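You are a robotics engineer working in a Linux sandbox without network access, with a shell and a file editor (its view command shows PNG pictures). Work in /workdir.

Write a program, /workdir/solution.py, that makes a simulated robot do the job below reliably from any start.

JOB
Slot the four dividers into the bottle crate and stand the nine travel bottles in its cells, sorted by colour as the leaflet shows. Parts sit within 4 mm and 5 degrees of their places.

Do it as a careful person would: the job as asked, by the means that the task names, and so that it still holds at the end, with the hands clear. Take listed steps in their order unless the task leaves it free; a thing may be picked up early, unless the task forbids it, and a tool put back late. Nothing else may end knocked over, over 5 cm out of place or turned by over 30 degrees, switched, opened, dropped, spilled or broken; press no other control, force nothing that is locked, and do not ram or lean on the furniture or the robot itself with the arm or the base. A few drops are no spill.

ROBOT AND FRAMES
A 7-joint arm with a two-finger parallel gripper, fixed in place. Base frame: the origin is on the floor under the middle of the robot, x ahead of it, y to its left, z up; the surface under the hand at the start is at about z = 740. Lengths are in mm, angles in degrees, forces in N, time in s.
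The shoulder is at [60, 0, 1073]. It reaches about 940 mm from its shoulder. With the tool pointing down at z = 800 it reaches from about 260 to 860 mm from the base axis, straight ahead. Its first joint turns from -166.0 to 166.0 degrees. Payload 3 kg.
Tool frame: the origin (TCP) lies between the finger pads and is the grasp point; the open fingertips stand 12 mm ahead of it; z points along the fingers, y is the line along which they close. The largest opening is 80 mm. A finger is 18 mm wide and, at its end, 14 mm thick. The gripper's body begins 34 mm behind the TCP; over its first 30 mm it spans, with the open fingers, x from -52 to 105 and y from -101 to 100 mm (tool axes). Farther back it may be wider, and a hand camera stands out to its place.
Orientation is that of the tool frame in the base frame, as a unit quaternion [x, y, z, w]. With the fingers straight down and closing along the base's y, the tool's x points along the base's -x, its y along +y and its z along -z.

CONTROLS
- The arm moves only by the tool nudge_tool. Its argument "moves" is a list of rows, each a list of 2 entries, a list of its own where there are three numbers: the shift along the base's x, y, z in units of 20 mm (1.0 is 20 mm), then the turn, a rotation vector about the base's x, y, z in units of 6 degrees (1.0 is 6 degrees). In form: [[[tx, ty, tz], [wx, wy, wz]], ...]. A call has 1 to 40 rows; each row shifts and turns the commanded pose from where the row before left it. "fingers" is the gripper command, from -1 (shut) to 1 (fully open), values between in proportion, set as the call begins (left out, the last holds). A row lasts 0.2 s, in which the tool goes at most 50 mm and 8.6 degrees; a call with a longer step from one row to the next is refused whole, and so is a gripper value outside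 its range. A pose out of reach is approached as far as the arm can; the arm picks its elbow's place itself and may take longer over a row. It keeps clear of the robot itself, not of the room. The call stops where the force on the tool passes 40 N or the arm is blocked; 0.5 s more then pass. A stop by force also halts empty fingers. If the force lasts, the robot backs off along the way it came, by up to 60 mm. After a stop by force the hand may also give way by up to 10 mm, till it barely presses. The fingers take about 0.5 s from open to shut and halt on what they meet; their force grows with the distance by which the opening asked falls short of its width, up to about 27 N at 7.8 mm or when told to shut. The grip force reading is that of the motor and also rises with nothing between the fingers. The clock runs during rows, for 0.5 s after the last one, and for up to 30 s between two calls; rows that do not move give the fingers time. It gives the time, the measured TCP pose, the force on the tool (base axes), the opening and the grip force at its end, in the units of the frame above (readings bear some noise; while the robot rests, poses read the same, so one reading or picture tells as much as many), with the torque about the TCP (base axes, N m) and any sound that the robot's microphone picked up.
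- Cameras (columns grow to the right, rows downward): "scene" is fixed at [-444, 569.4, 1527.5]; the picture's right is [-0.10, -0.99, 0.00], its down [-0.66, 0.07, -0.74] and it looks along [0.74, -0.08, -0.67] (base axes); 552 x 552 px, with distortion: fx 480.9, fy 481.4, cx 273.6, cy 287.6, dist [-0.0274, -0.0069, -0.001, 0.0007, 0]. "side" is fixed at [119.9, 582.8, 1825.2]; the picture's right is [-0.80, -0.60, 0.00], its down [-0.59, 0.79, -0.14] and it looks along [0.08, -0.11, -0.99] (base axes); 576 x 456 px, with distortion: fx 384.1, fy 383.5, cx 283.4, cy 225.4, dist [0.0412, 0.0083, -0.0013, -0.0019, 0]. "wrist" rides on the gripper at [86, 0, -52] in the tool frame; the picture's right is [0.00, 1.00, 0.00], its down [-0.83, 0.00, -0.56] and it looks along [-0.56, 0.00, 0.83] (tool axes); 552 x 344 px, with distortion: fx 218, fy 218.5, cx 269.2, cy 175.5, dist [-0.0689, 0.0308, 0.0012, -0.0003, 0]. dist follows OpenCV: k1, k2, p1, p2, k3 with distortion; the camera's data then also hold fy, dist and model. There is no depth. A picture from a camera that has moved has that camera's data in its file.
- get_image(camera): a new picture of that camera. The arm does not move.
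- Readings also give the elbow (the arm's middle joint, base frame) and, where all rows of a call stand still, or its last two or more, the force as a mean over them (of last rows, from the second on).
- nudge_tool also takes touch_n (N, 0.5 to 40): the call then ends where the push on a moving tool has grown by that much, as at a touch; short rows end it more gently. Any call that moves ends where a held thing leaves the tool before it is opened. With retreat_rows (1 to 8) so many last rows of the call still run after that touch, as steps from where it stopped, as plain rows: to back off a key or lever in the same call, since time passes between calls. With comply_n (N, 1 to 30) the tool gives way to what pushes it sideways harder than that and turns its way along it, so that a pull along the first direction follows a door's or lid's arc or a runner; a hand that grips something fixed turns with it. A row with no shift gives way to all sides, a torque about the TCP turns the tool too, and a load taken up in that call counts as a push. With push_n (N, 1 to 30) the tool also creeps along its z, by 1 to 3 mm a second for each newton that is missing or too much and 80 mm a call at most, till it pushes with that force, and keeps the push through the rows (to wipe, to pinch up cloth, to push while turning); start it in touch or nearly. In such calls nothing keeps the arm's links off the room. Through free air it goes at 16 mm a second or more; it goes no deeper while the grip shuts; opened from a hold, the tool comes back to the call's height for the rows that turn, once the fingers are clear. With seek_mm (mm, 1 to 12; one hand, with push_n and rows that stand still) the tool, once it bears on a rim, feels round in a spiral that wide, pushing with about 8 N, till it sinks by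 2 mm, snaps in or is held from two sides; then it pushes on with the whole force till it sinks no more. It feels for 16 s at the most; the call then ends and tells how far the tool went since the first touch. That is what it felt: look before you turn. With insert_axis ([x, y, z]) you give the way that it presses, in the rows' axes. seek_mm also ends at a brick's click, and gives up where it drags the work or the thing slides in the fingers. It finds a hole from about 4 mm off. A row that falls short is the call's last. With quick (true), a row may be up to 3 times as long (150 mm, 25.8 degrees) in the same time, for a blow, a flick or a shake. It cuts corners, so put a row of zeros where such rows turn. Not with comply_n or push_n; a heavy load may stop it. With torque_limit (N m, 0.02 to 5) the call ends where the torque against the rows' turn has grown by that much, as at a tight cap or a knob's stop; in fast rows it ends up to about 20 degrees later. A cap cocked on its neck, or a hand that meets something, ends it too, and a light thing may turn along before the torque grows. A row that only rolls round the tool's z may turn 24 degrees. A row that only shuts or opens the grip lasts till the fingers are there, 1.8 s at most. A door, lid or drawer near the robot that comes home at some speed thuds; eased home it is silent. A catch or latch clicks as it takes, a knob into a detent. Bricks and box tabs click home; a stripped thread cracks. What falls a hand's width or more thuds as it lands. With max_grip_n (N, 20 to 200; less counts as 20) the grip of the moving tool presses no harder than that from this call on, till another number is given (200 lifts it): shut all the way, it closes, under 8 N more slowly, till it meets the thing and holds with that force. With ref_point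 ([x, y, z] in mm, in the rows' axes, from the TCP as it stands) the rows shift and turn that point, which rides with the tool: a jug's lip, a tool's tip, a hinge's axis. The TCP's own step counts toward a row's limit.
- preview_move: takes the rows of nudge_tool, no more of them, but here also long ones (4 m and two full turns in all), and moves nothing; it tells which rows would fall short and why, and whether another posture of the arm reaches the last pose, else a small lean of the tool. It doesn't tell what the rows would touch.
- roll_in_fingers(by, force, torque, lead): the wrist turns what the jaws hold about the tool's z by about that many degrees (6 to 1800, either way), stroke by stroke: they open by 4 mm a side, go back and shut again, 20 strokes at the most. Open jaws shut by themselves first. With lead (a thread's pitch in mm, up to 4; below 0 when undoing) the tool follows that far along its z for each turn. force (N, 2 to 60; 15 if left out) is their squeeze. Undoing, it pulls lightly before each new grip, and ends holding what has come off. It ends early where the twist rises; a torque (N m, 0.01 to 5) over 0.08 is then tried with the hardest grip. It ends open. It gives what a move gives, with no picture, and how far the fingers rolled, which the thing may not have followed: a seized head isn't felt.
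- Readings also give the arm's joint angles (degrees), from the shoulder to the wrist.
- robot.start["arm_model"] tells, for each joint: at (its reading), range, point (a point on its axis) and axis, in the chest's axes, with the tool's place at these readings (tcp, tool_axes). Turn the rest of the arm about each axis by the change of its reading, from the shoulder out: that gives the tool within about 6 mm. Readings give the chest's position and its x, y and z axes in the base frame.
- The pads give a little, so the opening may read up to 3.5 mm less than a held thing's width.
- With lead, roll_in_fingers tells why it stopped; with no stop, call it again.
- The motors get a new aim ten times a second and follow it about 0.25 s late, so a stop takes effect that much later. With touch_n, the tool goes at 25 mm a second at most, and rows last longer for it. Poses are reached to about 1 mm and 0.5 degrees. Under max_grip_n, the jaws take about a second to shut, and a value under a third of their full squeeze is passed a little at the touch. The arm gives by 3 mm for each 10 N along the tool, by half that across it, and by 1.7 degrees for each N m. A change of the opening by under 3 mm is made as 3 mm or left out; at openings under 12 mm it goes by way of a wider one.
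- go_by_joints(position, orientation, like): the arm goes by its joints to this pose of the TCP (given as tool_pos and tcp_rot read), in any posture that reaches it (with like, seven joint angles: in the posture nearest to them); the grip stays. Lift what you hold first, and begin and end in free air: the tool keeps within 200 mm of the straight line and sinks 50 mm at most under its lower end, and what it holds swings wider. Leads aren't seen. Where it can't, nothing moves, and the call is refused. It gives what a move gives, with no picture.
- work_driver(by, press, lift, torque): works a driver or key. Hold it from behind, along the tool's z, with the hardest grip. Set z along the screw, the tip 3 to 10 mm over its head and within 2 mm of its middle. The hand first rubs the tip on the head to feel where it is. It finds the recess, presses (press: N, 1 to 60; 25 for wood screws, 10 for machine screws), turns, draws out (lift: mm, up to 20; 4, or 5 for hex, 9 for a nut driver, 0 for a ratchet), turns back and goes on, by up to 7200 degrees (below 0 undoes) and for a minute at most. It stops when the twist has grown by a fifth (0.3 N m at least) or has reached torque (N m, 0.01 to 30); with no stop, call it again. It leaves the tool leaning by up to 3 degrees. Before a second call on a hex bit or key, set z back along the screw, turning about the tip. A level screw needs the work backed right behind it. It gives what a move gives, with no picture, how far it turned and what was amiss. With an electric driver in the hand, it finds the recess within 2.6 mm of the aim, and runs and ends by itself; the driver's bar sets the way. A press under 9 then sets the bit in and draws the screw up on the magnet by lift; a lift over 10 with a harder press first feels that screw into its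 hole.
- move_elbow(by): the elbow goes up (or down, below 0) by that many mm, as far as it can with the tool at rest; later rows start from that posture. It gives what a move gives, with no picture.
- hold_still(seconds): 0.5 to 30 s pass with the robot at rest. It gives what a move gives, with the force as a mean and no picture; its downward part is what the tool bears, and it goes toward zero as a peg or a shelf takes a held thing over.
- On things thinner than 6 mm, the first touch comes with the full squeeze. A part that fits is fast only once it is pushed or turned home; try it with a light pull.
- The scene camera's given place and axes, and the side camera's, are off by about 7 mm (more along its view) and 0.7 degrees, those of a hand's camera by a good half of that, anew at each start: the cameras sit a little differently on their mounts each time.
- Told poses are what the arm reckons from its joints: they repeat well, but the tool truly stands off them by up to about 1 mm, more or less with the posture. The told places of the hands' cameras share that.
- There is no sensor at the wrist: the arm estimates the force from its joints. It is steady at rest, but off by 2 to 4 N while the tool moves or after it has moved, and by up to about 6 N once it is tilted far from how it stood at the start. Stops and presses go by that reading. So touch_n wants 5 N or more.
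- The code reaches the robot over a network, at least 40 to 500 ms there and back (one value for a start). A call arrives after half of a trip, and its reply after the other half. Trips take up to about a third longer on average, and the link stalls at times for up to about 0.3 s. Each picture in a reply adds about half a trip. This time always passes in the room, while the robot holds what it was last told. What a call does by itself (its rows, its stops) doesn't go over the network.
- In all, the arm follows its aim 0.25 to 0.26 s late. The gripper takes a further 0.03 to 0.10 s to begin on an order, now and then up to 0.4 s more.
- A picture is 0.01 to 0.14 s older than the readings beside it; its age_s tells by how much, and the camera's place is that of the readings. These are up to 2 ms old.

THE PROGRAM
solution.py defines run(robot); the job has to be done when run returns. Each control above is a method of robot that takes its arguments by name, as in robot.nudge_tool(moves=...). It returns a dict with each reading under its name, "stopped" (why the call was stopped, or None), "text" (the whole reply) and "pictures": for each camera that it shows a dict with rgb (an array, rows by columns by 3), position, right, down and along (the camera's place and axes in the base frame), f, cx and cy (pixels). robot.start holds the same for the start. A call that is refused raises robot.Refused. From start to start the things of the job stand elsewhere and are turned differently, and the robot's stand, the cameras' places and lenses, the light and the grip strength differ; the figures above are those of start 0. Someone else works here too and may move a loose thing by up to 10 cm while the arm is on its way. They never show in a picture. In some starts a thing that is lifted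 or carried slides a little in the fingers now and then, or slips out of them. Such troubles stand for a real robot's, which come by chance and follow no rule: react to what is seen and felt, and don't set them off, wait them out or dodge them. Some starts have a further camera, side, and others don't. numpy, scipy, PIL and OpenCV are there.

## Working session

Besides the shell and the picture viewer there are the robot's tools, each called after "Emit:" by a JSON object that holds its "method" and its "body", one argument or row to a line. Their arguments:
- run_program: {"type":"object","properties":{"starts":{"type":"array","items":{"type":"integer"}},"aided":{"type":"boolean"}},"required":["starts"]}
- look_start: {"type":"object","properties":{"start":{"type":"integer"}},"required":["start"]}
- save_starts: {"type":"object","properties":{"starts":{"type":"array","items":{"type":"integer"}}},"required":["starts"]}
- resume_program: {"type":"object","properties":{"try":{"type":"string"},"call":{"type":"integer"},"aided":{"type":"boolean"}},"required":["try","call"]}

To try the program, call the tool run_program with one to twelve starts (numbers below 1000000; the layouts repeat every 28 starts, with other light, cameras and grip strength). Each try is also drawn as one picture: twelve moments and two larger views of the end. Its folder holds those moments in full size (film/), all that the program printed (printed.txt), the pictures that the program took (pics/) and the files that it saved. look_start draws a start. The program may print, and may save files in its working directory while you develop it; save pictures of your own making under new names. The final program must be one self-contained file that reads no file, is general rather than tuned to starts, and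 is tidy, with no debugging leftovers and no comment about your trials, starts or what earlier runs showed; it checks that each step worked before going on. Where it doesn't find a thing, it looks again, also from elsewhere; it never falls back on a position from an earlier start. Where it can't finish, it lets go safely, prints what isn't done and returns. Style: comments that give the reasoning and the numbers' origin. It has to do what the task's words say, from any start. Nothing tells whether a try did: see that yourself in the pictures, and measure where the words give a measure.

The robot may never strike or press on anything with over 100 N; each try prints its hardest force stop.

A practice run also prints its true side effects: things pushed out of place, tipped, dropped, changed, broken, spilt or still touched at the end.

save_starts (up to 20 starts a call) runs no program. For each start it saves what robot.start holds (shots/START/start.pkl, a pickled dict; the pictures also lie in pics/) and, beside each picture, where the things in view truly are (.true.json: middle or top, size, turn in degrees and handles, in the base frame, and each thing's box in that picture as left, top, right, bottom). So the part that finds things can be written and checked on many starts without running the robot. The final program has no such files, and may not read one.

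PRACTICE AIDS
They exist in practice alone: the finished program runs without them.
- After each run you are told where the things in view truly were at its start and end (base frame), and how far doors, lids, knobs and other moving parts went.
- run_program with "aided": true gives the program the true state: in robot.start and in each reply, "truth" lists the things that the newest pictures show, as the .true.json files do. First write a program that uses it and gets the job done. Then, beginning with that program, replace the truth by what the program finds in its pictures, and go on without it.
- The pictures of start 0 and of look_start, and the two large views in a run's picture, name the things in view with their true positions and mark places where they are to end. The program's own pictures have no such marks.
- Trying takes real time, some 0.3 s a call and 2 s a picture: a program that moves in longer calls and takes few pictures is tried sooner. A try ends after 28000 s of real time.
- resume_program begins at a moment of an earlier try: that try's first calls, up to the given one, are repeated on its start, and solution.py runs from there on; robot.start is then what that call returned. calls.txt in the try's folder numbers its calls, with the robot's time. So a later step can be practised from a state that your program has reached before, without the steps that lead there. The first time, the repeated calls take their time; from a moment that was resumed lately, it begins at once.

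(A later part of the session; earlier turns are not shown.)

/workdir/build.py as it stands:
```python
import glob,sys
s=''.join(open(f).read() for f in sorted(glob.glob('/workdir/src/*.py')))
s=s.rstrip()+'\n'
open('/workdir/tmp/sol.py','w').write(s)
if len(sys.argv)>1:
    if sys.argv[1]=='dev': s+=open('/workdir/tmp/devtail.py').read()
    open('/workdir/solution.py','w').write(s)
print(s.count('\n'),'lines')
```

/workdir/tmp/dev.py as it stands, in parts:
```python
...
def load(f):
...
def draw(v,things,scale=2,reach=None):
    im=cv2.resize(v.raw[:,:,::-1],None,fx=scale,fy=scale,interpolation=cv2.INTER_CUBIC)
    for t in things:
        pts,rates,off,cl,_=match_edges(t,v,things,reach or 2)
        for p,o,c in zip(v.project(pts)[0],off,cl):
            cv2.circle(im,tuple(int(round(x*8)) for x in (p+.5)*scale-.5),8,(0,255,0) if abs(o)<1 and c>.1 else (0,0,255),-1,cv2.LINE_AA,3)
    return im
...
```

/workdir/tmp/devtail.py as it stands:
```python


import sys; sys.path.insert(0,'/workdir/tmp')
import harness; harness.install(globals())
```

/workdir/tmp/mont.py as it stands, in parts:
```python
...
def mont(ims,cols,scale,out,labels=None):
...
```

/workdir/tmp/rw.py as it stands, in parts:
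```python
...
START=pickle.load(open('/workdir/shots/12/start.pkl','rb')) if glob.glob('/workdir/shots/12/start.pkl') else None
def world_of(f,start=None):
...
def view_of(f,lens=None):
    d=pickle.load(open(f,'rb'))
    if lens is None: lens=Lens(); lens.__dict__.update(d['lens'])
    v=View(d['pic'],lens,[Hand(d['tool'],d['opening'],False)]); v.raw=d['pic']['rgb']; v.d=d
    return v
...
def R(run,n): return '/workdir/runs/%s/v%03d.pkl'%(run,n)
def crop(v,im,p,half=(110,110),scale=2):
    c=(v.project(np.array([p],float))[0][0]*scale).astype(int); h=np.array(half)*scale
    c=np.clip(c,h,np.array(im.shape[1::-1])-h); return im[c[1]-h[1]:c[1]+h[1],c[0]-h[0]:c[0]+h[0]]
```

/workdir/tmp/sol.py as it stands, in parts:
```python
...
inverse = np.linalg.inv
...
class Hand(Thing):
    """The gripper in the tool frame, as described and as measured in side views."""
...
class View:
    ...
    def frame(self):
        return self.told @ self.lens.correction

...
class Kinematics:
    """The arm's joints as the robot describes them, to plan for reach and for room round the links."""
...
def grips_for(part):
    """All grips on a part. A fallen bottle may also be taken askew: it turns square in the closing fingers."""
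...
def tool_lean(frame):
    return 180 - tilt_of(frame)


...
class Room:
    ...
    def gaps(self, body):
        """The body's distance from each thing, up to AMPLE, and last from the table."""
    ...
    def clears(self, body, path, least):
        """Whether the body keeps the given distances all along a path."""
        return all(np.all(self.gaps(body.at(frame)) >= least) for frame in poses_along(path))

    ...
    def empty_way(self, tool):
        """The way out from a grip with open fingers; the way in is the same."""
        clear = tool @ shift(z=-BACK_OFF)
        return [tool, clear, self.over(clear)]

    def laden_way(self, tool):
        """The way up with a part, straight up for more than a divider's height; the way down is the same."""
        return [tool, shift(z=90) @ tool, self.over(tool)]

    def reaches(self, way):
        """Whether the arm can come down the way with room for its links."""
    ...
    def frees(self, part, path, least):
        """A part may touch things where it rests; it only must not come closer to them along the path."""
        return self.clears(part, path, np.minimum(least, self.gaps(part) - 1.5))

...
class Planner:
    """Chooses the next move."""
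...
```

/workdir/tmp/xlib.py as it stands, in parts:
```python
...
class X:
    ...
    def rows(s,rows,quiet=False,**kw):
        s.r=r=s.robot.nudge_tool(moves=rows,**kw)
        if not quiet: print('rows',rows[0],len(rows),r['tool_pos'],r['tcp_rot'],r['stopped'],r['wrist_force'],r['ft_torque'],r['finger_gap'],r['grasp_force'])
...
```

```bash
cd /workdir && ls runs/033_start512/pics | grep png | sed -n 68,84p | tr '\n' ' '; python3 tmp/sm.py 035; cat src/40_find.py
```

```text
167_wrist.png 172_wrist.png 176_wrist.png 184_wrist.png 189_wrist.png 191_wrist.png 193_wrist.png 195_wrist.png 197_wrist.png 201_wrist.png 204_wrist.png 207_wrist.png 211_wrist.png 215_wrist.png 222_wrist.png 229_wrist.png 231_wrist.png 035_start512 <v35 p91o91long44> o* t* p* NOMOVE <v65 p91o90long44> NOMOVE <v80 p91o91long44> NOMOVE <v95 p91o90long44> NOMOVE <v110 p91o91long44> 
     c268[Not in place: long divider, short divider, short divider, pink bottle,] END 425s 
# ---------------------------------------------------------------------------- finding things

def poll(views, points, names, screens=()):
    """For each colour class, the share of the views that show it where each point appears.

    A view has no say on a point that one of the `screens` hides from it. Points that few
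    views see come out low in all classes.
    """
    total, count = np.zeros((len(names), len(points)), np.float32), np.zeros(len(points), np.float32)
    for view in views:
        classes, visible = view.read(points, names)
        for screen in screens:
            visible[visible] = ~screen.hides(view.eye, points[visible], -0.5)
        total += classes * visible
        count += visible
    return dict(zip(names, total / np.maximum(count + 0.3, 1.3)))


class Plan:
    """A map of the table top and what is above it, on a square grid."""

    def __init__(self, low, high, cell):
        self.low, self.cell = np.asarray(low, float), cell
        self.xs, self.ys = (np.arange(a, b, cell) for a, b in zip(low, high))

    def poll(self, views, heights, names, screens=()):
        """Shares of colour classes, indexed by x, y and, for several heights, height."""
        shape = (len(self.xs), len(self.ys)) + np.shape(heights)
        shares = poll(views, lattice(self.xs, self.ys, np.atleast_1d(heights)), names, screens)
        return {name: share.reshape(shape) for name, share in shares.items()}

    def match(self, layers, reach, yaws, count=1, apart=50.0):
        """The best places for a pattern, as (score, x, y, yaw).

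        Each layer is a map and a function of the pattern's own x and y that tells where that
        map counts; the score is the sum of the maps' means over those regions.
        """
        span = np.arange(-int(reach / self.cell), int(reach / self.cell) + 1) * self.cell
        dx, dy = np.meshgrid(span, span, indexing="ij")
        scores = []
        for yaw in np.radians(yaws):
            x, y = dx * np.cos(yaw) + dy * np.sin(yaw), dy * np.cos(yaw) - dx * np.sin(yaw)
            kernels = [region(x, y).astype(np.float32) for _, region in layers]
            scores.append(sum(cv2.filter2D(layer, -1, kernel / kernel.sum(), borderType=cv2.BORDER_CONSTANT)
                              for (layer, _), kernel in zip(layers, kernels)))
        best, which = np.max(scores, axis=0), np.argmax(scores, axis=0)
        places = []
        for _ in range(count):
            i, j = np.unravel_index(best.argmax(), best.shape)
            places.append((best[i, j], self.xs[i], self.ys[j], yaws[which[i, j]]))
            best[np.hypot(self.xs[:, None] - self.xs[i], self.ys - self.ys[j]) < apart] = -np.inf
        return places


def band(half_x, half_y, inner, outer):
    """The region between two distances from a rectangle's outline, counted outward."""
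    def region(x, y):
        distance = np.maximum(np.abs(x) - half_x, np.abs(y) - half_y)
        return (distance > inner) & (distance <= outer)
    return region


def find_table(views):
    plan = Plan((-1000, -1000), (1001, 1001), 20.0)
    green = ndimage.binary_opening(plan.poll(views, NOMINAL_TABLE, ["table"])["table"] > 0.5, np.ones((3, 3)))
    return Table(lattice(plan.xs, plan.ys)[green.ravel()]) if green.any() else None


def find_crate(views, plan, table):
    """The crate: a wooden rim with no wood round it. Its labelled side is not told yet."""
    wood = plan.poll(views, table + Crate.HEIGHT, ["wood"])["wood"]
    size = Crate.HALF_X, Crate.HALF_Y
    (score, x, y, yaw), = plan.match([(wood, band(*size, -12, 0)), (-wood, band(*size, 6, 26))],
                                     160, np.arange(0, 180, 4))
    return Crate(upright(x, y, table, yaw)) if score > 0.2 else None


def face_label(crate, views, others):
    """Turn the crate's frame to its label; tells whether the label could be seen.

    The label has a bar for each column in the colour of its bottles, as the leaflet sorts them.
    """
    bars = lattice([-1, 0, 1], np.arange(-18, 19, 6), np.arange(26, 44, 2))
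    points = np.c_[bars[:, 0] * Crate.PITCH_X + bars[:, 1], np.full(len(bars), -Crate.HALF_Y), bars[:, 2]]
    scores = []
    for frame in (crate.frame, crate.frame @ turn(Z, 180)):
        facing = [view for view in views if unit(apply(inverse(frame), view.eye) + Crate.HALF_Y * Y)[1] < -0.15]
        shares = poll(facing, apply(frame, points), COLOURS[:2], others)
        scores.append(shares["pink"][bars[:, 0] == -1].mean() + shares["teal"][bars[:, 0] == 0].mean())
    if scores[1] > scores[0]:
        crate.frame = crate.frame @ turn(Z, 180)
    return max(scores) > 0.05 + 2 * min(scores)


def find_boards(views, plan, table):
    shares = plan.poll(views, table + Board.HEIGHT, ["board", "table"])
    contrast = shares["board"] - shares["table"]
    size = Board.HALF, Board.HALF
    places = plan.match([(contrast, band(*size, -40, 0)), (-contrast, band(*size, 0, 20))],
                        215, np.arange(0, 90, 3), count=2, apart=2 * Board.HALF)
    return [Board(upright(x, y, table, yaw)) for score, x, y, yaw in places if score > 0.6]


def find_leaflet(views, plan, table):
    """The leaflet: the foot of a pale sheet, with bare table before it and at its two ends."""
    shares = plan.poll(views, table, ["neutral", "table"])
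    contrast = shares["neutral"] - shares["table"]
    half = Leaflet.HALF
    layers = [(contrast, lambda x, y: (np.abs(x) < half) & (y > 0) & (y < 25)),
              (-contrast, lambda x, y: (np.abs(x) < half) & (y < 0) & (y > -25)),
              (contrast / 2, lambda x, y: (np.abs(np.abs(x) - half + 15) < 15) & (y > 0) & (y < 25)),
              (-contrast / 2, lambda x, y: (np.abs(np.abs(x) - half - 15) < 15) & (y > 0) & (y < 25))]
    (score, x, y, yaw), = plan.match(layers, half + 35, np.arange(0, 360, 3))
    return Leaflet(upright(x, y, table, yaw)) if score > 1.2 else None


def divider_quality(divider, views, others):
    """How well the views show grey all along the divider's upper part and none past its ends."""
    xs = np.r_[-divider.half - 12, np.linspace(8 - divider.half, divider.half - 8, 12), divider.half + 12]
    points = lattice(xs, [0], (-3, -12, -24))
    screens = [other for other in others if other is not divider]
    grey = poll(views, apply(divider.frame, points), ["neutral"], screens)["neutral"].reshape(len(xs), -1).mean(1)
    return grey[1:-1].reshape(6, 2).mean(1).min() - 0.7 * grey[[0, -1]].max()


def find_dividers(views, board, wanted, others):
    """Dividers that stand in their racks on a board: thin grey lines at the height of their upper edges."""
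    plan = Plan(board.position[:2] - 200, board.position[:2] + 200, 3.0)
    top = board.position[2] + Board.HEIGHT + Divider.HEIGHT
    grey = plan.poll(views, top - 4, ["neutral"], others)["neutral"]
    candidates = []
    for kind in DIVIDERS:
        half = Divider.LENGTHS[kind] / 2
        layers = [(grey, band(half, 0, -9, plan.cell * 0.6)),
                  (-0.6 * grey, band(half, 0, 7, 16)),
                  (-0.4 * grey, lambda x, y: (np.abs(np.abs(x) - half - 17) < 13) & (np.abs(y) < 3))]
        for _, x, y, yaw in plan.match(layers, half + 32, np.arange(0, 180, 2), wanted[kind] and 8, apart=30):
            divider = Divider(upright(x, y, top, yaw), kind)
            share = fit(divider, views, others, IN_RACK, (6, 4, 3, 2))
            candidates.append((share * divider_quality(divider, views, others), divider))
    found = []
    for quality, divider in sorted(candidates, key=itemgetter(0), reverse=True):
        middle = apply(divider.frame, lattice((-30, 0, 30), [0], [-20]))
        needed = sum(other.kind == divider.kind for other in found) < wanted[divider.kind]
        free = all(other.distance(middle).min() > 10 for other in found + others)
        if quality > 0.15 and needed and free and board.bears(divider):
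            found.append(divider)
    return found


# Points just inside a bottle's body and cap, at which a guess of its pose is tested.
BODY_POINTS = np.vstack([oblong(0.75, z, 8) for z in np.linspace(-60, 36, 6)])
CAP_POINTS = np.vstack([oblong(0.75, z, 8) for z in (50, 62)])

# How much each colour class speaks for a body or a cap being where it is seen. Ground speaks
# against it, but less so where a bottle can look like it: teal at a glancing angle like the
# table, and the orange bottles' white label like a board.
EVIDENCE = {"pink": {"pink": 1.2, "table": -1.5, "board": -1.5, "wood": -0.7},
            "teal": {"teal": 2.0, "table": -0.5, "board": -1.5, "wood": -0.7},
            "orange": {"orange": 1.5, "tan": 1.5, "wood": -0.5, "table": -1.5, "board": -0.7},
            "cap": {"neutral": 1.0, "table": -1.0, "board": -1.0, "wood": -1.0, "pink": -0.5, "teal": -0.5}}


def evidence(shares, name):
    return sum(weight * shares[seen] for seen, weight in EVIDENCE[name].items())


def bottle_evidence(bottle, views, others):
    """What speaks for a body of each colour, and for a cap, where the bottle is thought to be."""
    screens = [other for other in others if other is not bottle]
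    trunk = bottle.at(bottle.frame @ shift(z=Bottle.SHOULDER - Bottle.HALF))   # it may hide its own cap
    body = poll(views, apply(bottle.frame, BODY_POINTS), CLASSES, screens)
    cap = poll(views, apply(bottle.frame, CAP_POINTS), CLASSES, screens + [trunk])
    return {name: evidence(cap if name == "cap" else body, name).mean() for name in EVIDENCE}


def bottle_quality(bottle, share, views, others):
    """From 0 to 1, given the share of its edges that fit.

    A cap takes on some colour from what is near it, so it only has to be no ground.
    """
    seen = bottle_evidence(bottle, views, others)
    return share * np.sqrt(ramp(seen[bottle.colour], 0, 0.6)) * ramp(seen["cap"], -0.5, 0.1)


def is_borne(bottle, table, others):
    """Whether a bottle reaches down to the table or a board, or else lies on the crate."""
    skin = bottle.skin
    bearers = [other for other in others if isinstance(other, (Crate, Divider))]
    return (-6 < skin[:, 2].min() - table.height < Board.HEIGHT + 8
            or any(-6 < bearer.distance(skin).min() < 6 for bearer in bearers))


def best_bottle(views, guesses, colour, table, others, freedom=NEARBY):
    """Fit a bottle from the guessed poses in turn; gives the best one's quality and that bottle."""
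    best = (0.0, None)
    for frame in guesses:
        bottle = Bottle(frame, colour)
        share = fit(bottle, views, others, freedom, (6, 4, 3, 2, 2))
        middle = apply(bottle.frame, lattice([0], [0], (-40, -20, 0, 20, 40)))
        if is_borne(bottle, table, others) and all(other.distance(middle).min() > 3 for other in others):
            best = max(best, (bottle_quality(bottle, share, views, others), bottle), key=itemgetter(0))
        if best[0] > 0.8:
            break
    return best


def find_standing_bottles(views, table, wanted, others):
    """Bottles that stand on the table, on a board or in the crate, found by their white caps."""
    plan, middle = Plan(table.low, table.high, 4.0), table.height + Board.HEIGHT / 2 + Bottle.HALF
    caps = evidence(plan.poll(views, middle + Bottle.HALF - 10, CLASSES, others), "cap")
    layers = [(caps, band(21, 11, -30, 0)), (-0.5 * caps, band(26, 15, 6, 22))]
    found = []
    for score, x, y, yaw in plan.match(layers, 60, np.arange(0, 180, 15), count=18, apart=30):
        guess = Bottle(upright(x, y, middle, yaw), None)
        seen = bottle_evidence(guess, views, others + found)
        colour = max(COLOURS, key=seen.get)
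        if score > 0.5 and seen[colour] > 0 and sum(other.colour == colour for other in found) < wanted[colour]:
            guesses = [guess.frame @ turn(Z, angle) for angle in (0, 60, 120)]
            quality, bottle = best_bottle(views, guesses, colour, table, others + found, UPRIGHT)
            if quality > 0.3:
                found.append(bottle)
    return found


def fallen_attitudes():
    """The ways a bottle can lean or lie, on a side or on an edge, with its foot at height 0."""
    frames = [turn(Z, yaw) @ turn(Y, tilt) @ turn(Z, roll)
              for yaw in range(0, 360, 12) for tilt in (25, 45, 65, 90) for roll in (0, 90)]
    return [shift(z=-apply(frame, Bottle.SKIN)[:, 2].min()) @ frame for frame in frames]


def guess_fallen_bottle(views, spot, colour, others):
    """The likeliest poses, a few, of a bottle that rests on a level near the spot and lies over it."""
    cell = 5.0
    plan, heights = Plan(spot[:2] - 125, spot[:2] + 126, cell), spot[2] + np.arange(0, 155, cell)
    shares = plan.poll(views, heights, CLASSES, others)
    volumes = evidence(shares, colour), evidence(shares, "cap")
    points = lattice(plan.xs, plan.ys, heights)
    for thing in others:
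        taken = thing.distance(points).reshape(volumes[0].shape) < 0
        volumes[0][taken] = volumes[1][taken] = -1
    places = spot + lattice(np.arange(-50, 51, cell), np.arange(-50, 51, cell), (0, 2 * cell))
    guesses = []
    for attitude in fallen_attitudes():
        score = 0
        for volume, probes, weight in zip(volumes, (BODY_POINTS, CAP_POINTS), (0.7, 0.3)):
            cells = ((places[:, None] + apply(attitude, probes) - points[0]) / cell).round().astype(int)
            score = score + weight * volume[tuple(np.moveaxis(cells, -1, 0))].mean(1)
        guesses.append((score.max(), shift(*places[score.argmax()]) @ attitude))
    guesses.sort(key=itemgetter(0), reverse=True)
    chosen = []
    for score, frame in guesses:
        unlike = all(frame[:3, 2] @ other[:3, 2] < 0.9 or abs(frame[:3, 0] @ other[:3, 0]) < 0.7 for other in chosen)
        if score > max(0.15, guesses[0][0] - 0.2) and unlike and len(chosen) < 4:
            chosen.append(frame)
    return chosen


def locate_bottle(views, spot, colour, table, others):
    """The fallen bottle that best explains its colour at a spot, and before it its quality."""
    high = spot[2] > table.height + Divider.HEIGHT    # then it may lie on top of the dividers
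    floors = table.height + np.array([0, Crate.FLOOR + Divider.HEIGHT - 5][:1 + high])
    guesses = sum((guess_fallen_bottle(views, np.r_[spot[:2], floor], colour, others) for floor in floors), [])
    quality, bottle = best_bottle(views, guesses, colour, table, others)
    if bottle:      # poses moved by a cap's length, or turned end for end, are easily mixed up
        guesses = [bottle.frame @ turn(X, flip) @ shift(z=along) for flip in (0, 180) for along in (0, -20, -10, 20)]
        quality, bottle = best_bottle(views, guesses, colour, table, others)
    return quality, bottle


def slot_contrast(divider, views, others):
    """How much a divider's slots differ in brightness from the plate beside them, in the views that face it."""
    x, z = Divider.SLOTS[divider.kind]
    points = apply(divider.frame, lattice(np.add.outer(both(x), (0, -7, 7)).ravel(), [0], z + np.arange(-12, 13, 4)))
    contrasts = [0.0]
    for view in views:
        if abs(unit(view.eye - divider.position) @ divider.frame[:3, 1]) > 0.3:
            slot, *beside = poll([view], points, ["light"], others)["light"].reshape(2, 3, -1).swapaxes(0, 1)
            contrasts += list(np.abs(slot - beside).min(0)[np.min([slot, *beside], axis=0) > 0])
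    return np.mean(contrasts)


def face_slots(divider, views, others):
    """Turn a fallen divider's frame the right way up, which only its slots tell. It rarely lands upside down."""
    twins = [divider, divider.at(divider.frame @ Divider.FLIP)]
    divider.frame = max(twins, key=lambda twin: slot_contrast(twin, views, others) + 0.004 * twin.frame[2, 2]).frame


def plate_quality(divider, views, others):
    """How well the views show grey inside a fallen divider's outline and none round it."""
    inner, outer = (poll(views, apply(divider.frame, divider.ring(out)), ["grey"], others)["grey"] for out in (-5, 5))
    return inner.mean() - outer.mean()


def locate_divider(views, spot, kind, table, others):
    """The fallen divider that best explains the grey at a spot, and before it its quality.

    It can lie in any attitude, so a swarm of poses is drawn at random, and the best are bred with ever smaller changes.
    """
    cell, divider, random = 4.0, Divider(np.eye(4), kind), np.random.default_rng(0)
    plan, heights = Plan(spot[:2] - 150, spot[:2] + 151, cell), table.height + np.arange(-8, 150, cell)
    grey = plan.poll(views, heights, ["grey"], others)["grey"] * (heights > table.height - 5)
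    corner, lift = np.r_[plan.low, heights[0]], Divider.HEIGHT / 2 * Z

    def mean_grey(turns, places, out):
        points = np.einsum("nij,pj->inp", turns.as_matrix(), divider.ring(out) + lift) + (places - corner).T[..., None]
        return ndimage.map_coordinates(grey, points / cell, order=1).mean(1)

    best = (0.0, None)
    for slope in (10, 45):
        turns = Rotation.from_euler("xyz", random.normal((90, 0, 0), (slope, slope / 2, 180), (4000, 3)), degrees=True)
        places = random.normal(spot, (35, 35, 15), (4000, 3))
        for spread in (12, 9, 7, 5, 3, 2, 1, 0):
            parents = np.argsort(0.8 * mean_grey(turns, places, 6) - mean_grey(turns, places, -5))[:100].repeat(40)
            turns = Rotation.from_rotvec(random.normal(0, spread, (4000, 3)), degrees=True) * turns[parents]
            places = random.normal(places[parents], spread)
        found = divider.at(pose(places[0], turns[0].as_matrix()) @ shift(*lift))
        quality = fit(found, views, others, NEARBY, (6, 4, 3, 2, 2)) * ramp(plate_quality(found, views, others), 0, 0.5)
        if quality > best[0]:
            face_slots(found, views, others)
            best = (quality, found)
    return best


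def find_fallen_parts(views, table, kinds, others):
    """Parts that lie or lean, one for each entry of `kinds`: dividers, or bottles of one colour.

    Places where all views agree on their colour are tried, the clearest first.
    """
    plan = Plan(table.low - 20, table.high + 20, 10.0)
    columns, heights = lattice(plan.xs, plan.ys), table.height + np.arange(15, 125, 15)
    if kinds[0] in DIVIDERS:
        locate, heat = locate_divider, plan.poll(views, heights - 10, ["grey"], others)["grey"] ** 2
    else:
        locate, heat = locate_bottle, np.clip(evidence(plan.poll(views, heights, CLASSES, others), kinds[0]), 0, None)
    heat = ndimage.gaussian_filter(heat, (1.2, 1.2, 0.7)).reshape(len(columns), -1)
    heat[table.inset(columns) < -30] = 0
    found, kinds = [], list(kinds)
    for _ in range(len(kinds) + 3):
        if heat.max() < 0.08 or not kinds:
            break
        column, level = np.unravel_index(heat.argmax(), heat.shape)
        spot, tried = np.r_[columns[column], heights[level]], columns[[column]]
        candidates = [locate(views, spot, kind, table, others + found) for kind in sorted(set(kinds))]
        quality, part = max(candidates, key=itemgetter(0))
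        if quality > 0.4:
            found.append(part)
            kinds.remove(part.kind)
            tried = part.skin[:, :2]
        heat[np.linalg.norm(columns[:, None] - tried, axis=-1).min(1) < 30] = 0
    return found
```

```bash
cd /workdir/tmp && head -12 ../runs/035_start512/trace.txt | cut -c1-220; cat > a38.py <<'EOF'
from rw import *
run='035_start512'
w,d=world_of(R(run,36))
p=[q for q in w.loose if q.kind=='long'][0]
print(inverse(w.crate.frame)@p.frame)
print([t for t in d['truth'] if 'long' in t['name']])
ims=[]
best=sorted(range(0,35),key=lambda n:np.linalg.norm(view_of(R(run,n),w.lens).eye-p.position))[:6]
for n in best:
    v=view_of(R(run,n),w.lens); ims.append(crop(v,draw(v,[p],3),p.position,(70,70),3))
mont(ims,3,1,'a.png',best)
EOF
python3 a38.py; python3 - <<'EOF'
import cv2,numpy as np,glob,json
fs=sorted(glob.glob('/workdir/runs/033_start512/pics/*_wrist.png'))
for f in fs[64:84]:
    j=json.load(open(f[:-3]+'json')); print(f[-13:-10],np.round(j['position']),end='; ')
EOF
```

```text
  68    0 c0 survey from v0
 178  395 c82 surveyed to v35 {} [-35. -13.   9.  31.  53.] table 738.9 boards 2 True [('pink', 91), ('orange', 91), ('long', 44)]
 189  395 c82 MOVE ('long', -1) orange [424.  33. 813.] tilt 0 grip [ 0.  0. 44.] w 30 open 48 lean 0/0 -> None [580. 100. 807.] tilt 0 d1
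 196  428 c86    fit v35 0.92 d [ 0.5  0.4 -0.1 -0.1 -0.1  0.3] orange@[424.4  33.6 813.3] tilt0.1 err[-0.6 -0.5 -0.7] yaw0.6 ttilt0
 196  428 c86    fit v35 0.91 d [ 0.1 -0.1 -0.1 -0.1 -0.1 -0. ] orange@[424.4  33.5 813.3] tilt0.2 err[-0.5 -0.6 -0.7] yaw0.5 ttilt0
 198  436 c89    fit v36 0.90 d [ 0.4 -0.2 -0.4 -0.   0.  -1.2] orange@[424.7  33.3 813. ] tilt0.1 err[-0.2 -0.8 -1. ] yaw-0.6 ttilt0
 198  436 c89    fit v36 0.88 d [ 0.4 -0.2 -0.5 -0.1  0.1 -0.8] orange@[425.   33.  812.6] tilt0.2 err[ 0.2 -1.  -1.4] yaw-1.5 ttilt0
 199  441 c92    grip 28.2 [0.8 0.3 0.2]
 200  443 c93    shortcut None
 208  462 c103    fit v39 0.87 d [-1.1  0.1  0.6 -0.6  0.4  1.1] orange@[578.9  99.9 806. ] tilt0.8 err[-1.3 -0.9 -0. ] yaw1.0 ttilt0
 220  462 c103 MOVE ('long', -1) teal [491.   9. 813.] tilt 0 grip [ 0.  0. 44.] w 30 open 48 lean 0/0 -> None [600.  20. 807.] tilt 0 d1
 223  477 c106    fit v40 0.97 d [ 0.9 -0.5 -0.1 -0.1 -0.  -1.5] teal@[491.8   9.6 813.3] tilt0.1 err[-0.4 -0.  -0.7] yaw-1.0 ttilt0
[[-0.96 -0.13 -0.23 -1.04]
 [-0.06 -0.75  0.65 19.69]
 [-0.26  0.65  0.72 83.88]
 [ 0.    0.    0.    1.  ]]
[{'name': 'long divider', 'centre': [445.0, 220.0, 784.0], 'size': [188.0, 3.0, 70.0], 'yaw': -90.0, 'tilt': 1, 'foot_top_z': [749.0, 819.0]}, {'name': 'long divider', 'centre': [422.0, 213.0, 798.0], 'size': [188.0, 3.0, 70.0], 'yaw': -86.0, 'tilt': 44, 'foot_top_z': [748.0, 849.0]}]
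164 [ 639. -190. 1142.]; 167 [ 526. -393. 1143.]; 172 [ 492.  479. 1111.]; 176 [571. 496. 907.]; 184 [ 444.  118. 1112.]; 189 [445. 116. 899.]; 191 [444. 118. 899.]; 193 [445. 117. 899.]; 195 [444. 116. 898.]; 197 [445. 117. 848.]; 201 [446. 117. 908.]; 204 [ 366.  116. 1111.]; 207 [ 318.  218. 1022.]; 211 [ 440.  431. 1111.]; 215 [517. 446. 907.]; 222 [ 403.  117. 1112.]; 229 [ 247.  207. 1142.]; 231 [ 312.  121. 1142.]; 233 [ 339.   18. 1142.]; 235 [ 326.  -88. 1142.]; 
```

View /workdir/tmp/a.png

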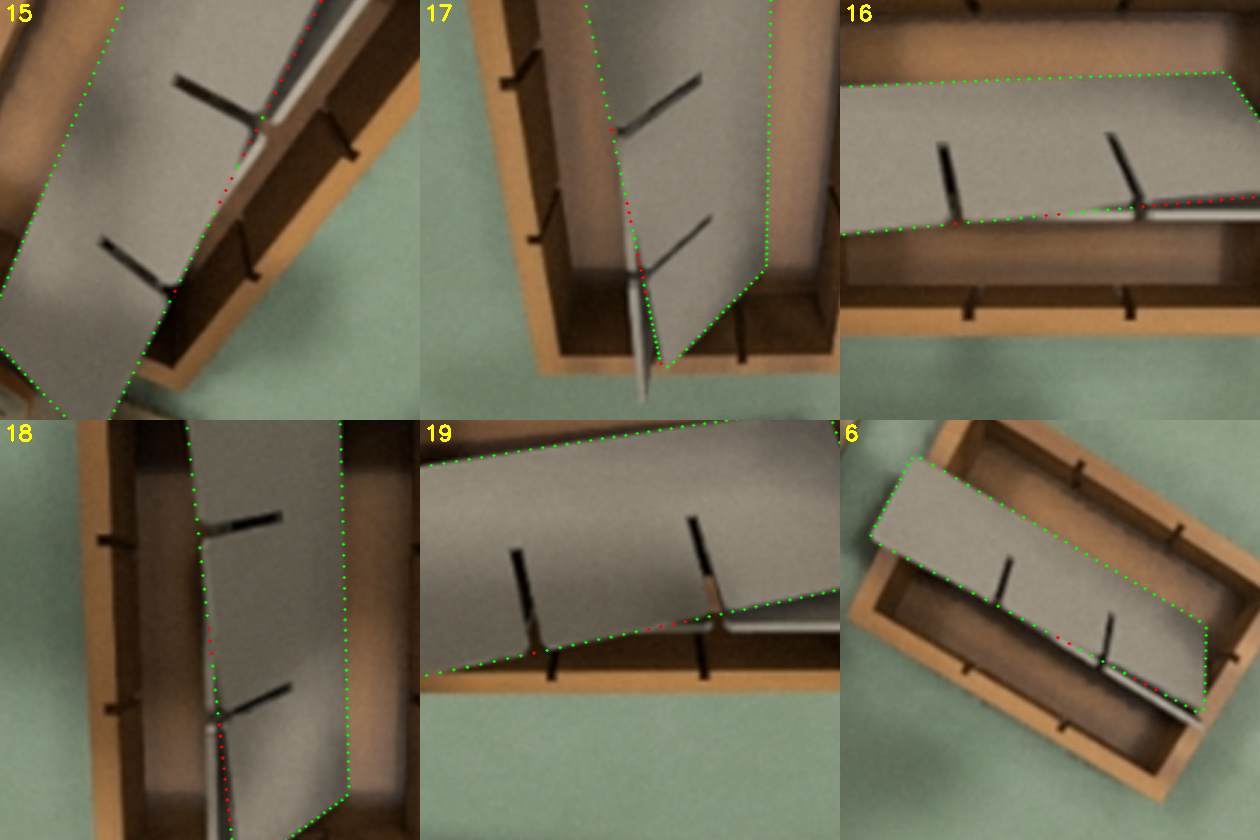

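```bash
cd /workdir/tmp && cat plan.py; grep -n "class Hand" -A52 ../src/20_shapes.py; grep -n "class Divider" -A62 ../src/20_shapes.py
```

```text
from rw import *
def plan_view(w,extra=(),size=700):
    lo,hi=w.table.low-60,w.table.high+60; s=size/max(hi-lo); im=np.full((size,size,3),255,np.uint8)
    px=lambda p:np.c_[(hi[1]-p[:,1])*s,(hi[0]-p[:,0])*s].round().astype(np.int32)
    g=lattice(np.arange(lo[0],hi[0],1/s),np.arange(lo[1],hi[1],4/s)); g=g[w.table.inset(g)>0]
    for x,y in px(g): im[min(y,size-1),min(x,size-1)]=(150,200,150)
    for t in w.things():
        c=(0,0,255) if isinstance(t,Divider) else (200,0,0) if isinstance(t,Bottle) else (0,100,150)
        cv2.polylines(im,[cv2.convexHull(px(t.skin))],True,c,1)
    for t in extra: cv2.polylines(im,[cv2.convexHull(px(t.skin))],True,(255,0,255),1)
    for r in (300,550,800): cv2.circle(im,tuple(px(np.array([[60.,0]]))[0].tolist()),int(r*s),(180,180,180),1)
    return im
if __name__=='__main__':
    cv2.imwrite('a.png',np.hstack([plan_view(world_of(R(a.split(':')[0],int(a.split(':')[1])))[0]) for a in sys.argv[1:]]))
320:class Hand(Thing):
321-    """The gripper in the tool frame, as described and as measured in side views."""
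322-
323-    WIDEST = 80.0
324-    CAMERA = (86, 0, -52)
325-    HOUSING = box(both(21), both(101), (-112, -34))
326-    REST = (box((-53, -21), both(22), (-84, -44)),       # the box on the housing's back
327-            box((74, 108), both(16), (-82, -42)),        # the camera
328-            box((21, 80), both(8), (-100, -64)),         # its bracket
329-            box(both(45), both(45), (-260, -100)),       # the wrist
330-            box(both(45), (-90, -45), (-152, -108)))     # its handle
331-
332-    def __init__(self, frame, opening, whole=True):
333-        """Unless `whole`, only the parts that the wrist camera can see."""
334-        super().__init__(frame)
335-        self.fingers = finger_parts(round(opening))
336-        self.parts = self.fingers + (self.HOUSING,) + (self.REST if whole else ())
337-
338-
213:class Divider(Thing):
214-    """A divider; its frame lies in the middle of its upper edge, x along it and z up."""
215-
216-    HEIGHT, THICKNESS, CHAMFER = 70.0, 3.0, 2.0
217-    LENGTHS = {"long": 188.0, "short": 125.0}
218-    SLOTS = {"long": (Crate.PITCH_X / 2, -HEIGHT / 4), "short": (Crate.PITCH_Y / 2, -HEIGHT * 3 / 4)}   # their middles
219-    # Points to press on: the middle first, and next one along its length.
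220-    SPINE = lattice((0, 25, -25, 50, -50), [0], np.array((0, 22, -22)) - HEIGHT / 2)[np.r_[0, 3, 1, 2, 4:15]]
221-    STANDING = HEIGHT       # its frame's height over what it stands on
222-    FLIP = shift(z=-HEIGHT) @ turn(Y, 180)      # upside down within the same outline
223-    colour = "neutral"
224-
225-    def __init__(self, frame, kind):
226-        super().__init__(frame)
227-        self.kind, self.half = kind, self.LENGTHS[kind] / 2
228-        self.name = kind + " divider"
229-        self.foot = lattice(both(self.half), [0], [-self.HEIGHT])
230-        ends = lattice(both(self.half), both(self.THICKNESS / 2), (self.CHAMFER - self.HEIGHT, -self.CHAMFER))
231-        rims = lattice(both(self.half - self.CHAMFER), both(self.THICKNESS / 2), (-self.HEIGHT, 0))
232-        self.parts = (Convex(np.vstack([ends, rims])),)
233-
234-    @classmethod
235-    def flat_on(cls, point, yaw, side):
236-        """The frame of one that lies with its middle on a point, and that side (1 or -1) of its y up."""
237-        return upright(*(point + cls.THICKNESS / 2 * Z), yaw) @ turn(X, 90 * side) @ shift(z=cls.HEIGHT / 2)
238-
239-    def ring(self, out):
240-        """Points in its plane, so far outside its outline."""
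241-        corners = lattice(both(self.half + out), [0], (-self.HEIGHT - out, out))
242-        return along_line(corners[[0, 1, 3, 2, 0]], 12)[0]
243-
244-    def edges(self, eye, spacing):
245-        """Seen edge-on, only the 3 mm of its lower corner tell where along itself it is, so they count sixfold."""
246-        result = super().edges(eye, spacing)
247-        if abs(eye[0]) > self.half and abs(eye[1]) < 0.2 * eye[2]:
248-            side = np.sign(eye[0])
249-            corner = lattice([side * self.half], np.linspace(-0.6, 0.6, 6), [self.CHAMFER - self.HEIGHT])
250-            result.append((corner, np.tile(-side * Y, (len(corner), 1)), self.colour))
251-        return result
252-
253-
254-class Rack(Thing):
255-    """The pair of rails in which a divider stood; its frame lies in the middle of its underside."""
256-
257-    HEIGHT, GROUND = 14.0, True
258-
259-    def __init__(self, divider):
260-        super().__init__(divider.frame @ shift(z=-Divider.HEIGHT))
261-        self.parts = (box(both(0.6 * divider.half), both(8), (0, self.HEIGHT)),)
262-
263-
264-def oblong(scale, z, count=32):
265-    """A ring round a bottle: a superellipse of 52 x 30 mm, shrunk by `scale`."""
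266-    angle = np.arange(count) * 2 * np.pi / count
267-    x, y = np.cos(angle), np.sin(angle)
268-    size = scale / (np.abs(x) ** 2.7 + np.abs(y) ** 2.7) ** (1 / 2.7)
269-    return np.c_[26 * x * size, 15 * y * size, np.full(count, z)]
270-
271-
272-class Bottle(Thing):
273-    """A bottle; its frame lies in its middle, x along its width and z toward the cap."""
274-
275-    HALF, WIDTH, THICKNESS, SHOULDER = 66.5, 52.0, 30.0, 42.7
```

```bash
cd /workdir/tmp && python3 ../build.py >/dev/null; cat > a39.py <<'EOF'
from rw import *
run='035_start512'
w,d=world_of(R(run,66))
st=pickle.load(open('/workdir/shots/8/start.pkl','rb')) if glob.glob('/workdir/shots/8/start.pkl') else START
model=Kinematics(st); P=Planner(model,w)
p=[q for q in w.loose if q.kind=='long'][0]
room=P.room(p)
names=[type(t).__name__+str(getattr(t,'kind','')) for t in room.things]+['table']
C=Counter(); rows=[]
for g in grips_for(p):
    tool=p.frame@g.frame
    if tool_lean(tool)>100: continue
    op=min(g.width+9,80); h=Hand(tool,op); gaps=room.gaps(h)
    ways=[room.empty_way(tool),room.laden_way(tool)]
    r=[room.reaches(x) for x in ways]
    bad=tuple(n for n,x in zip(names,gaps) if x<2.5)
    C[(g.width,bad,tuple(r))]+=1
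    if not bad:
        least=np.where(room.is_ground,2,2.5)
        carried=[f@inverse(tool)@p.frame for f in ways[1]]
        rows.append((g.cost,g.width,g.frame[:3,3].round(),round(tool_lean(tool)),r,[room.clears(h,x,least) for x in ways],room.frees(p,carried,least)))
for k,v in C.most_common(): print(v,k)
for r in sorted(rows,key=itemgetter(0))[:25]: print(r)
print(dict(zip(names,room.gaps(p).round(1))))
EOF
ls ../shots | tr '\n' ' '; python3 a39.py
```

```text
0 1 10 11 12 13 14 15 16 17 18 19 2 20 21 22 23 24 25 26 27 3 4 5 6 7 8 9 181 (70.0, ('Crate',), (False, False))
179 (3.0, ('Bottlepink', 'Dividerlong'), (True, True))
151 (3.0, ('Bottlepink', 'Dividerlong'), (False, False))
127 (3.0, ('Crate', 'Dividerlong'), (False, False))
91 (70.0, ('Crate',), (True, True))
85 (3.0, ('Crate', 'Dividerlong'), (True, True))
81 (70.0, ('Crate', 'Dividerlong', 'table'), (True, True))
68 (3.0, ('Crate', 'Bottlepink', 'Dividerlong'), (True, True))
68 (3.0, ('Dividerlong',), (False, False))
63 (3.0, ('Crate', 'Dividerlong', 'table'), (False, False))
56 (3.0, ('Dividerlong',), (True, True))
52 (3.0, ('Crate', 'Bottlepink', 'Dividerlong'), (False, False))
46 (70.0, ('Crate', 'Dividerlong'), (True, True))
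45 (70.0, ('Crate', 'table'), (False, False))
39 (3.0, ('Bottleorange', 'Bottlepink', 'Dividerlong'), (True, True))
39 (3.0, ('Crate', 'Dividerlong', 'table'), (True, True))
35 (70.0, ('Crate', 'Dividerlong', 'table'), (True, False))
35 (70.0, ('Crate', 'Dividerlong', 'table'), (False, False))
35 (70.0, ('Crate', 'Dividerlong'), (False, False))
33 (70.0, ('Crate', 'table'), (True, True))
15 (70.0, ('Crate',), (False, True))
13 (70.0, ('Crate', 'Dividerlong'), (True, False))
8 (70.0, ('Crate', 'table'), (True, False))
6 (3.0, ('Crate', 'Bottlepink', 'Dividerlong', 'table'), (False, False))
5 (3.0, ('Crate', 'Bottleorange', 'Bottlepink', 'Dividerlong'), (True, True))
5 (70.0, ('Crate',), (True, False))
3 (3.0, ('Crate', 'Bottlepink', 'Dividerlong', 'table'), (True, True))
3 (3.0, ('Bottleorange', 'Bottlepink', 'Dividerlong'), (False, False))
2 (3.0, ('Bottlepink', 'Dividerlong'), (True, False))
2 (70.0, ('Crate', 'Board', 'Dividerlong', 'table'), (True, True))
2 (70.0, ('Crate', 'table'), (False, True))
2 (70.0, ('Crate', 'Dividerlong'), (False, True))
1 (70.0, ('Crate', 'Dividerlong', 'table'), (False, True))
{'Crate': np.float64(0.2), 'Leaflet': np.float64(25.0), 'Board': np.float64(25.0), 'Bottleteal': np.float64(25.0), 'Bottleorange': np.float64(25.0), 'Bottlepink': np.float64(25.0), 'Dividershort': np.float64(25.0), 'Dividerlong': np.float64(-0.2), 'table': np.float64(9.9)}
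```

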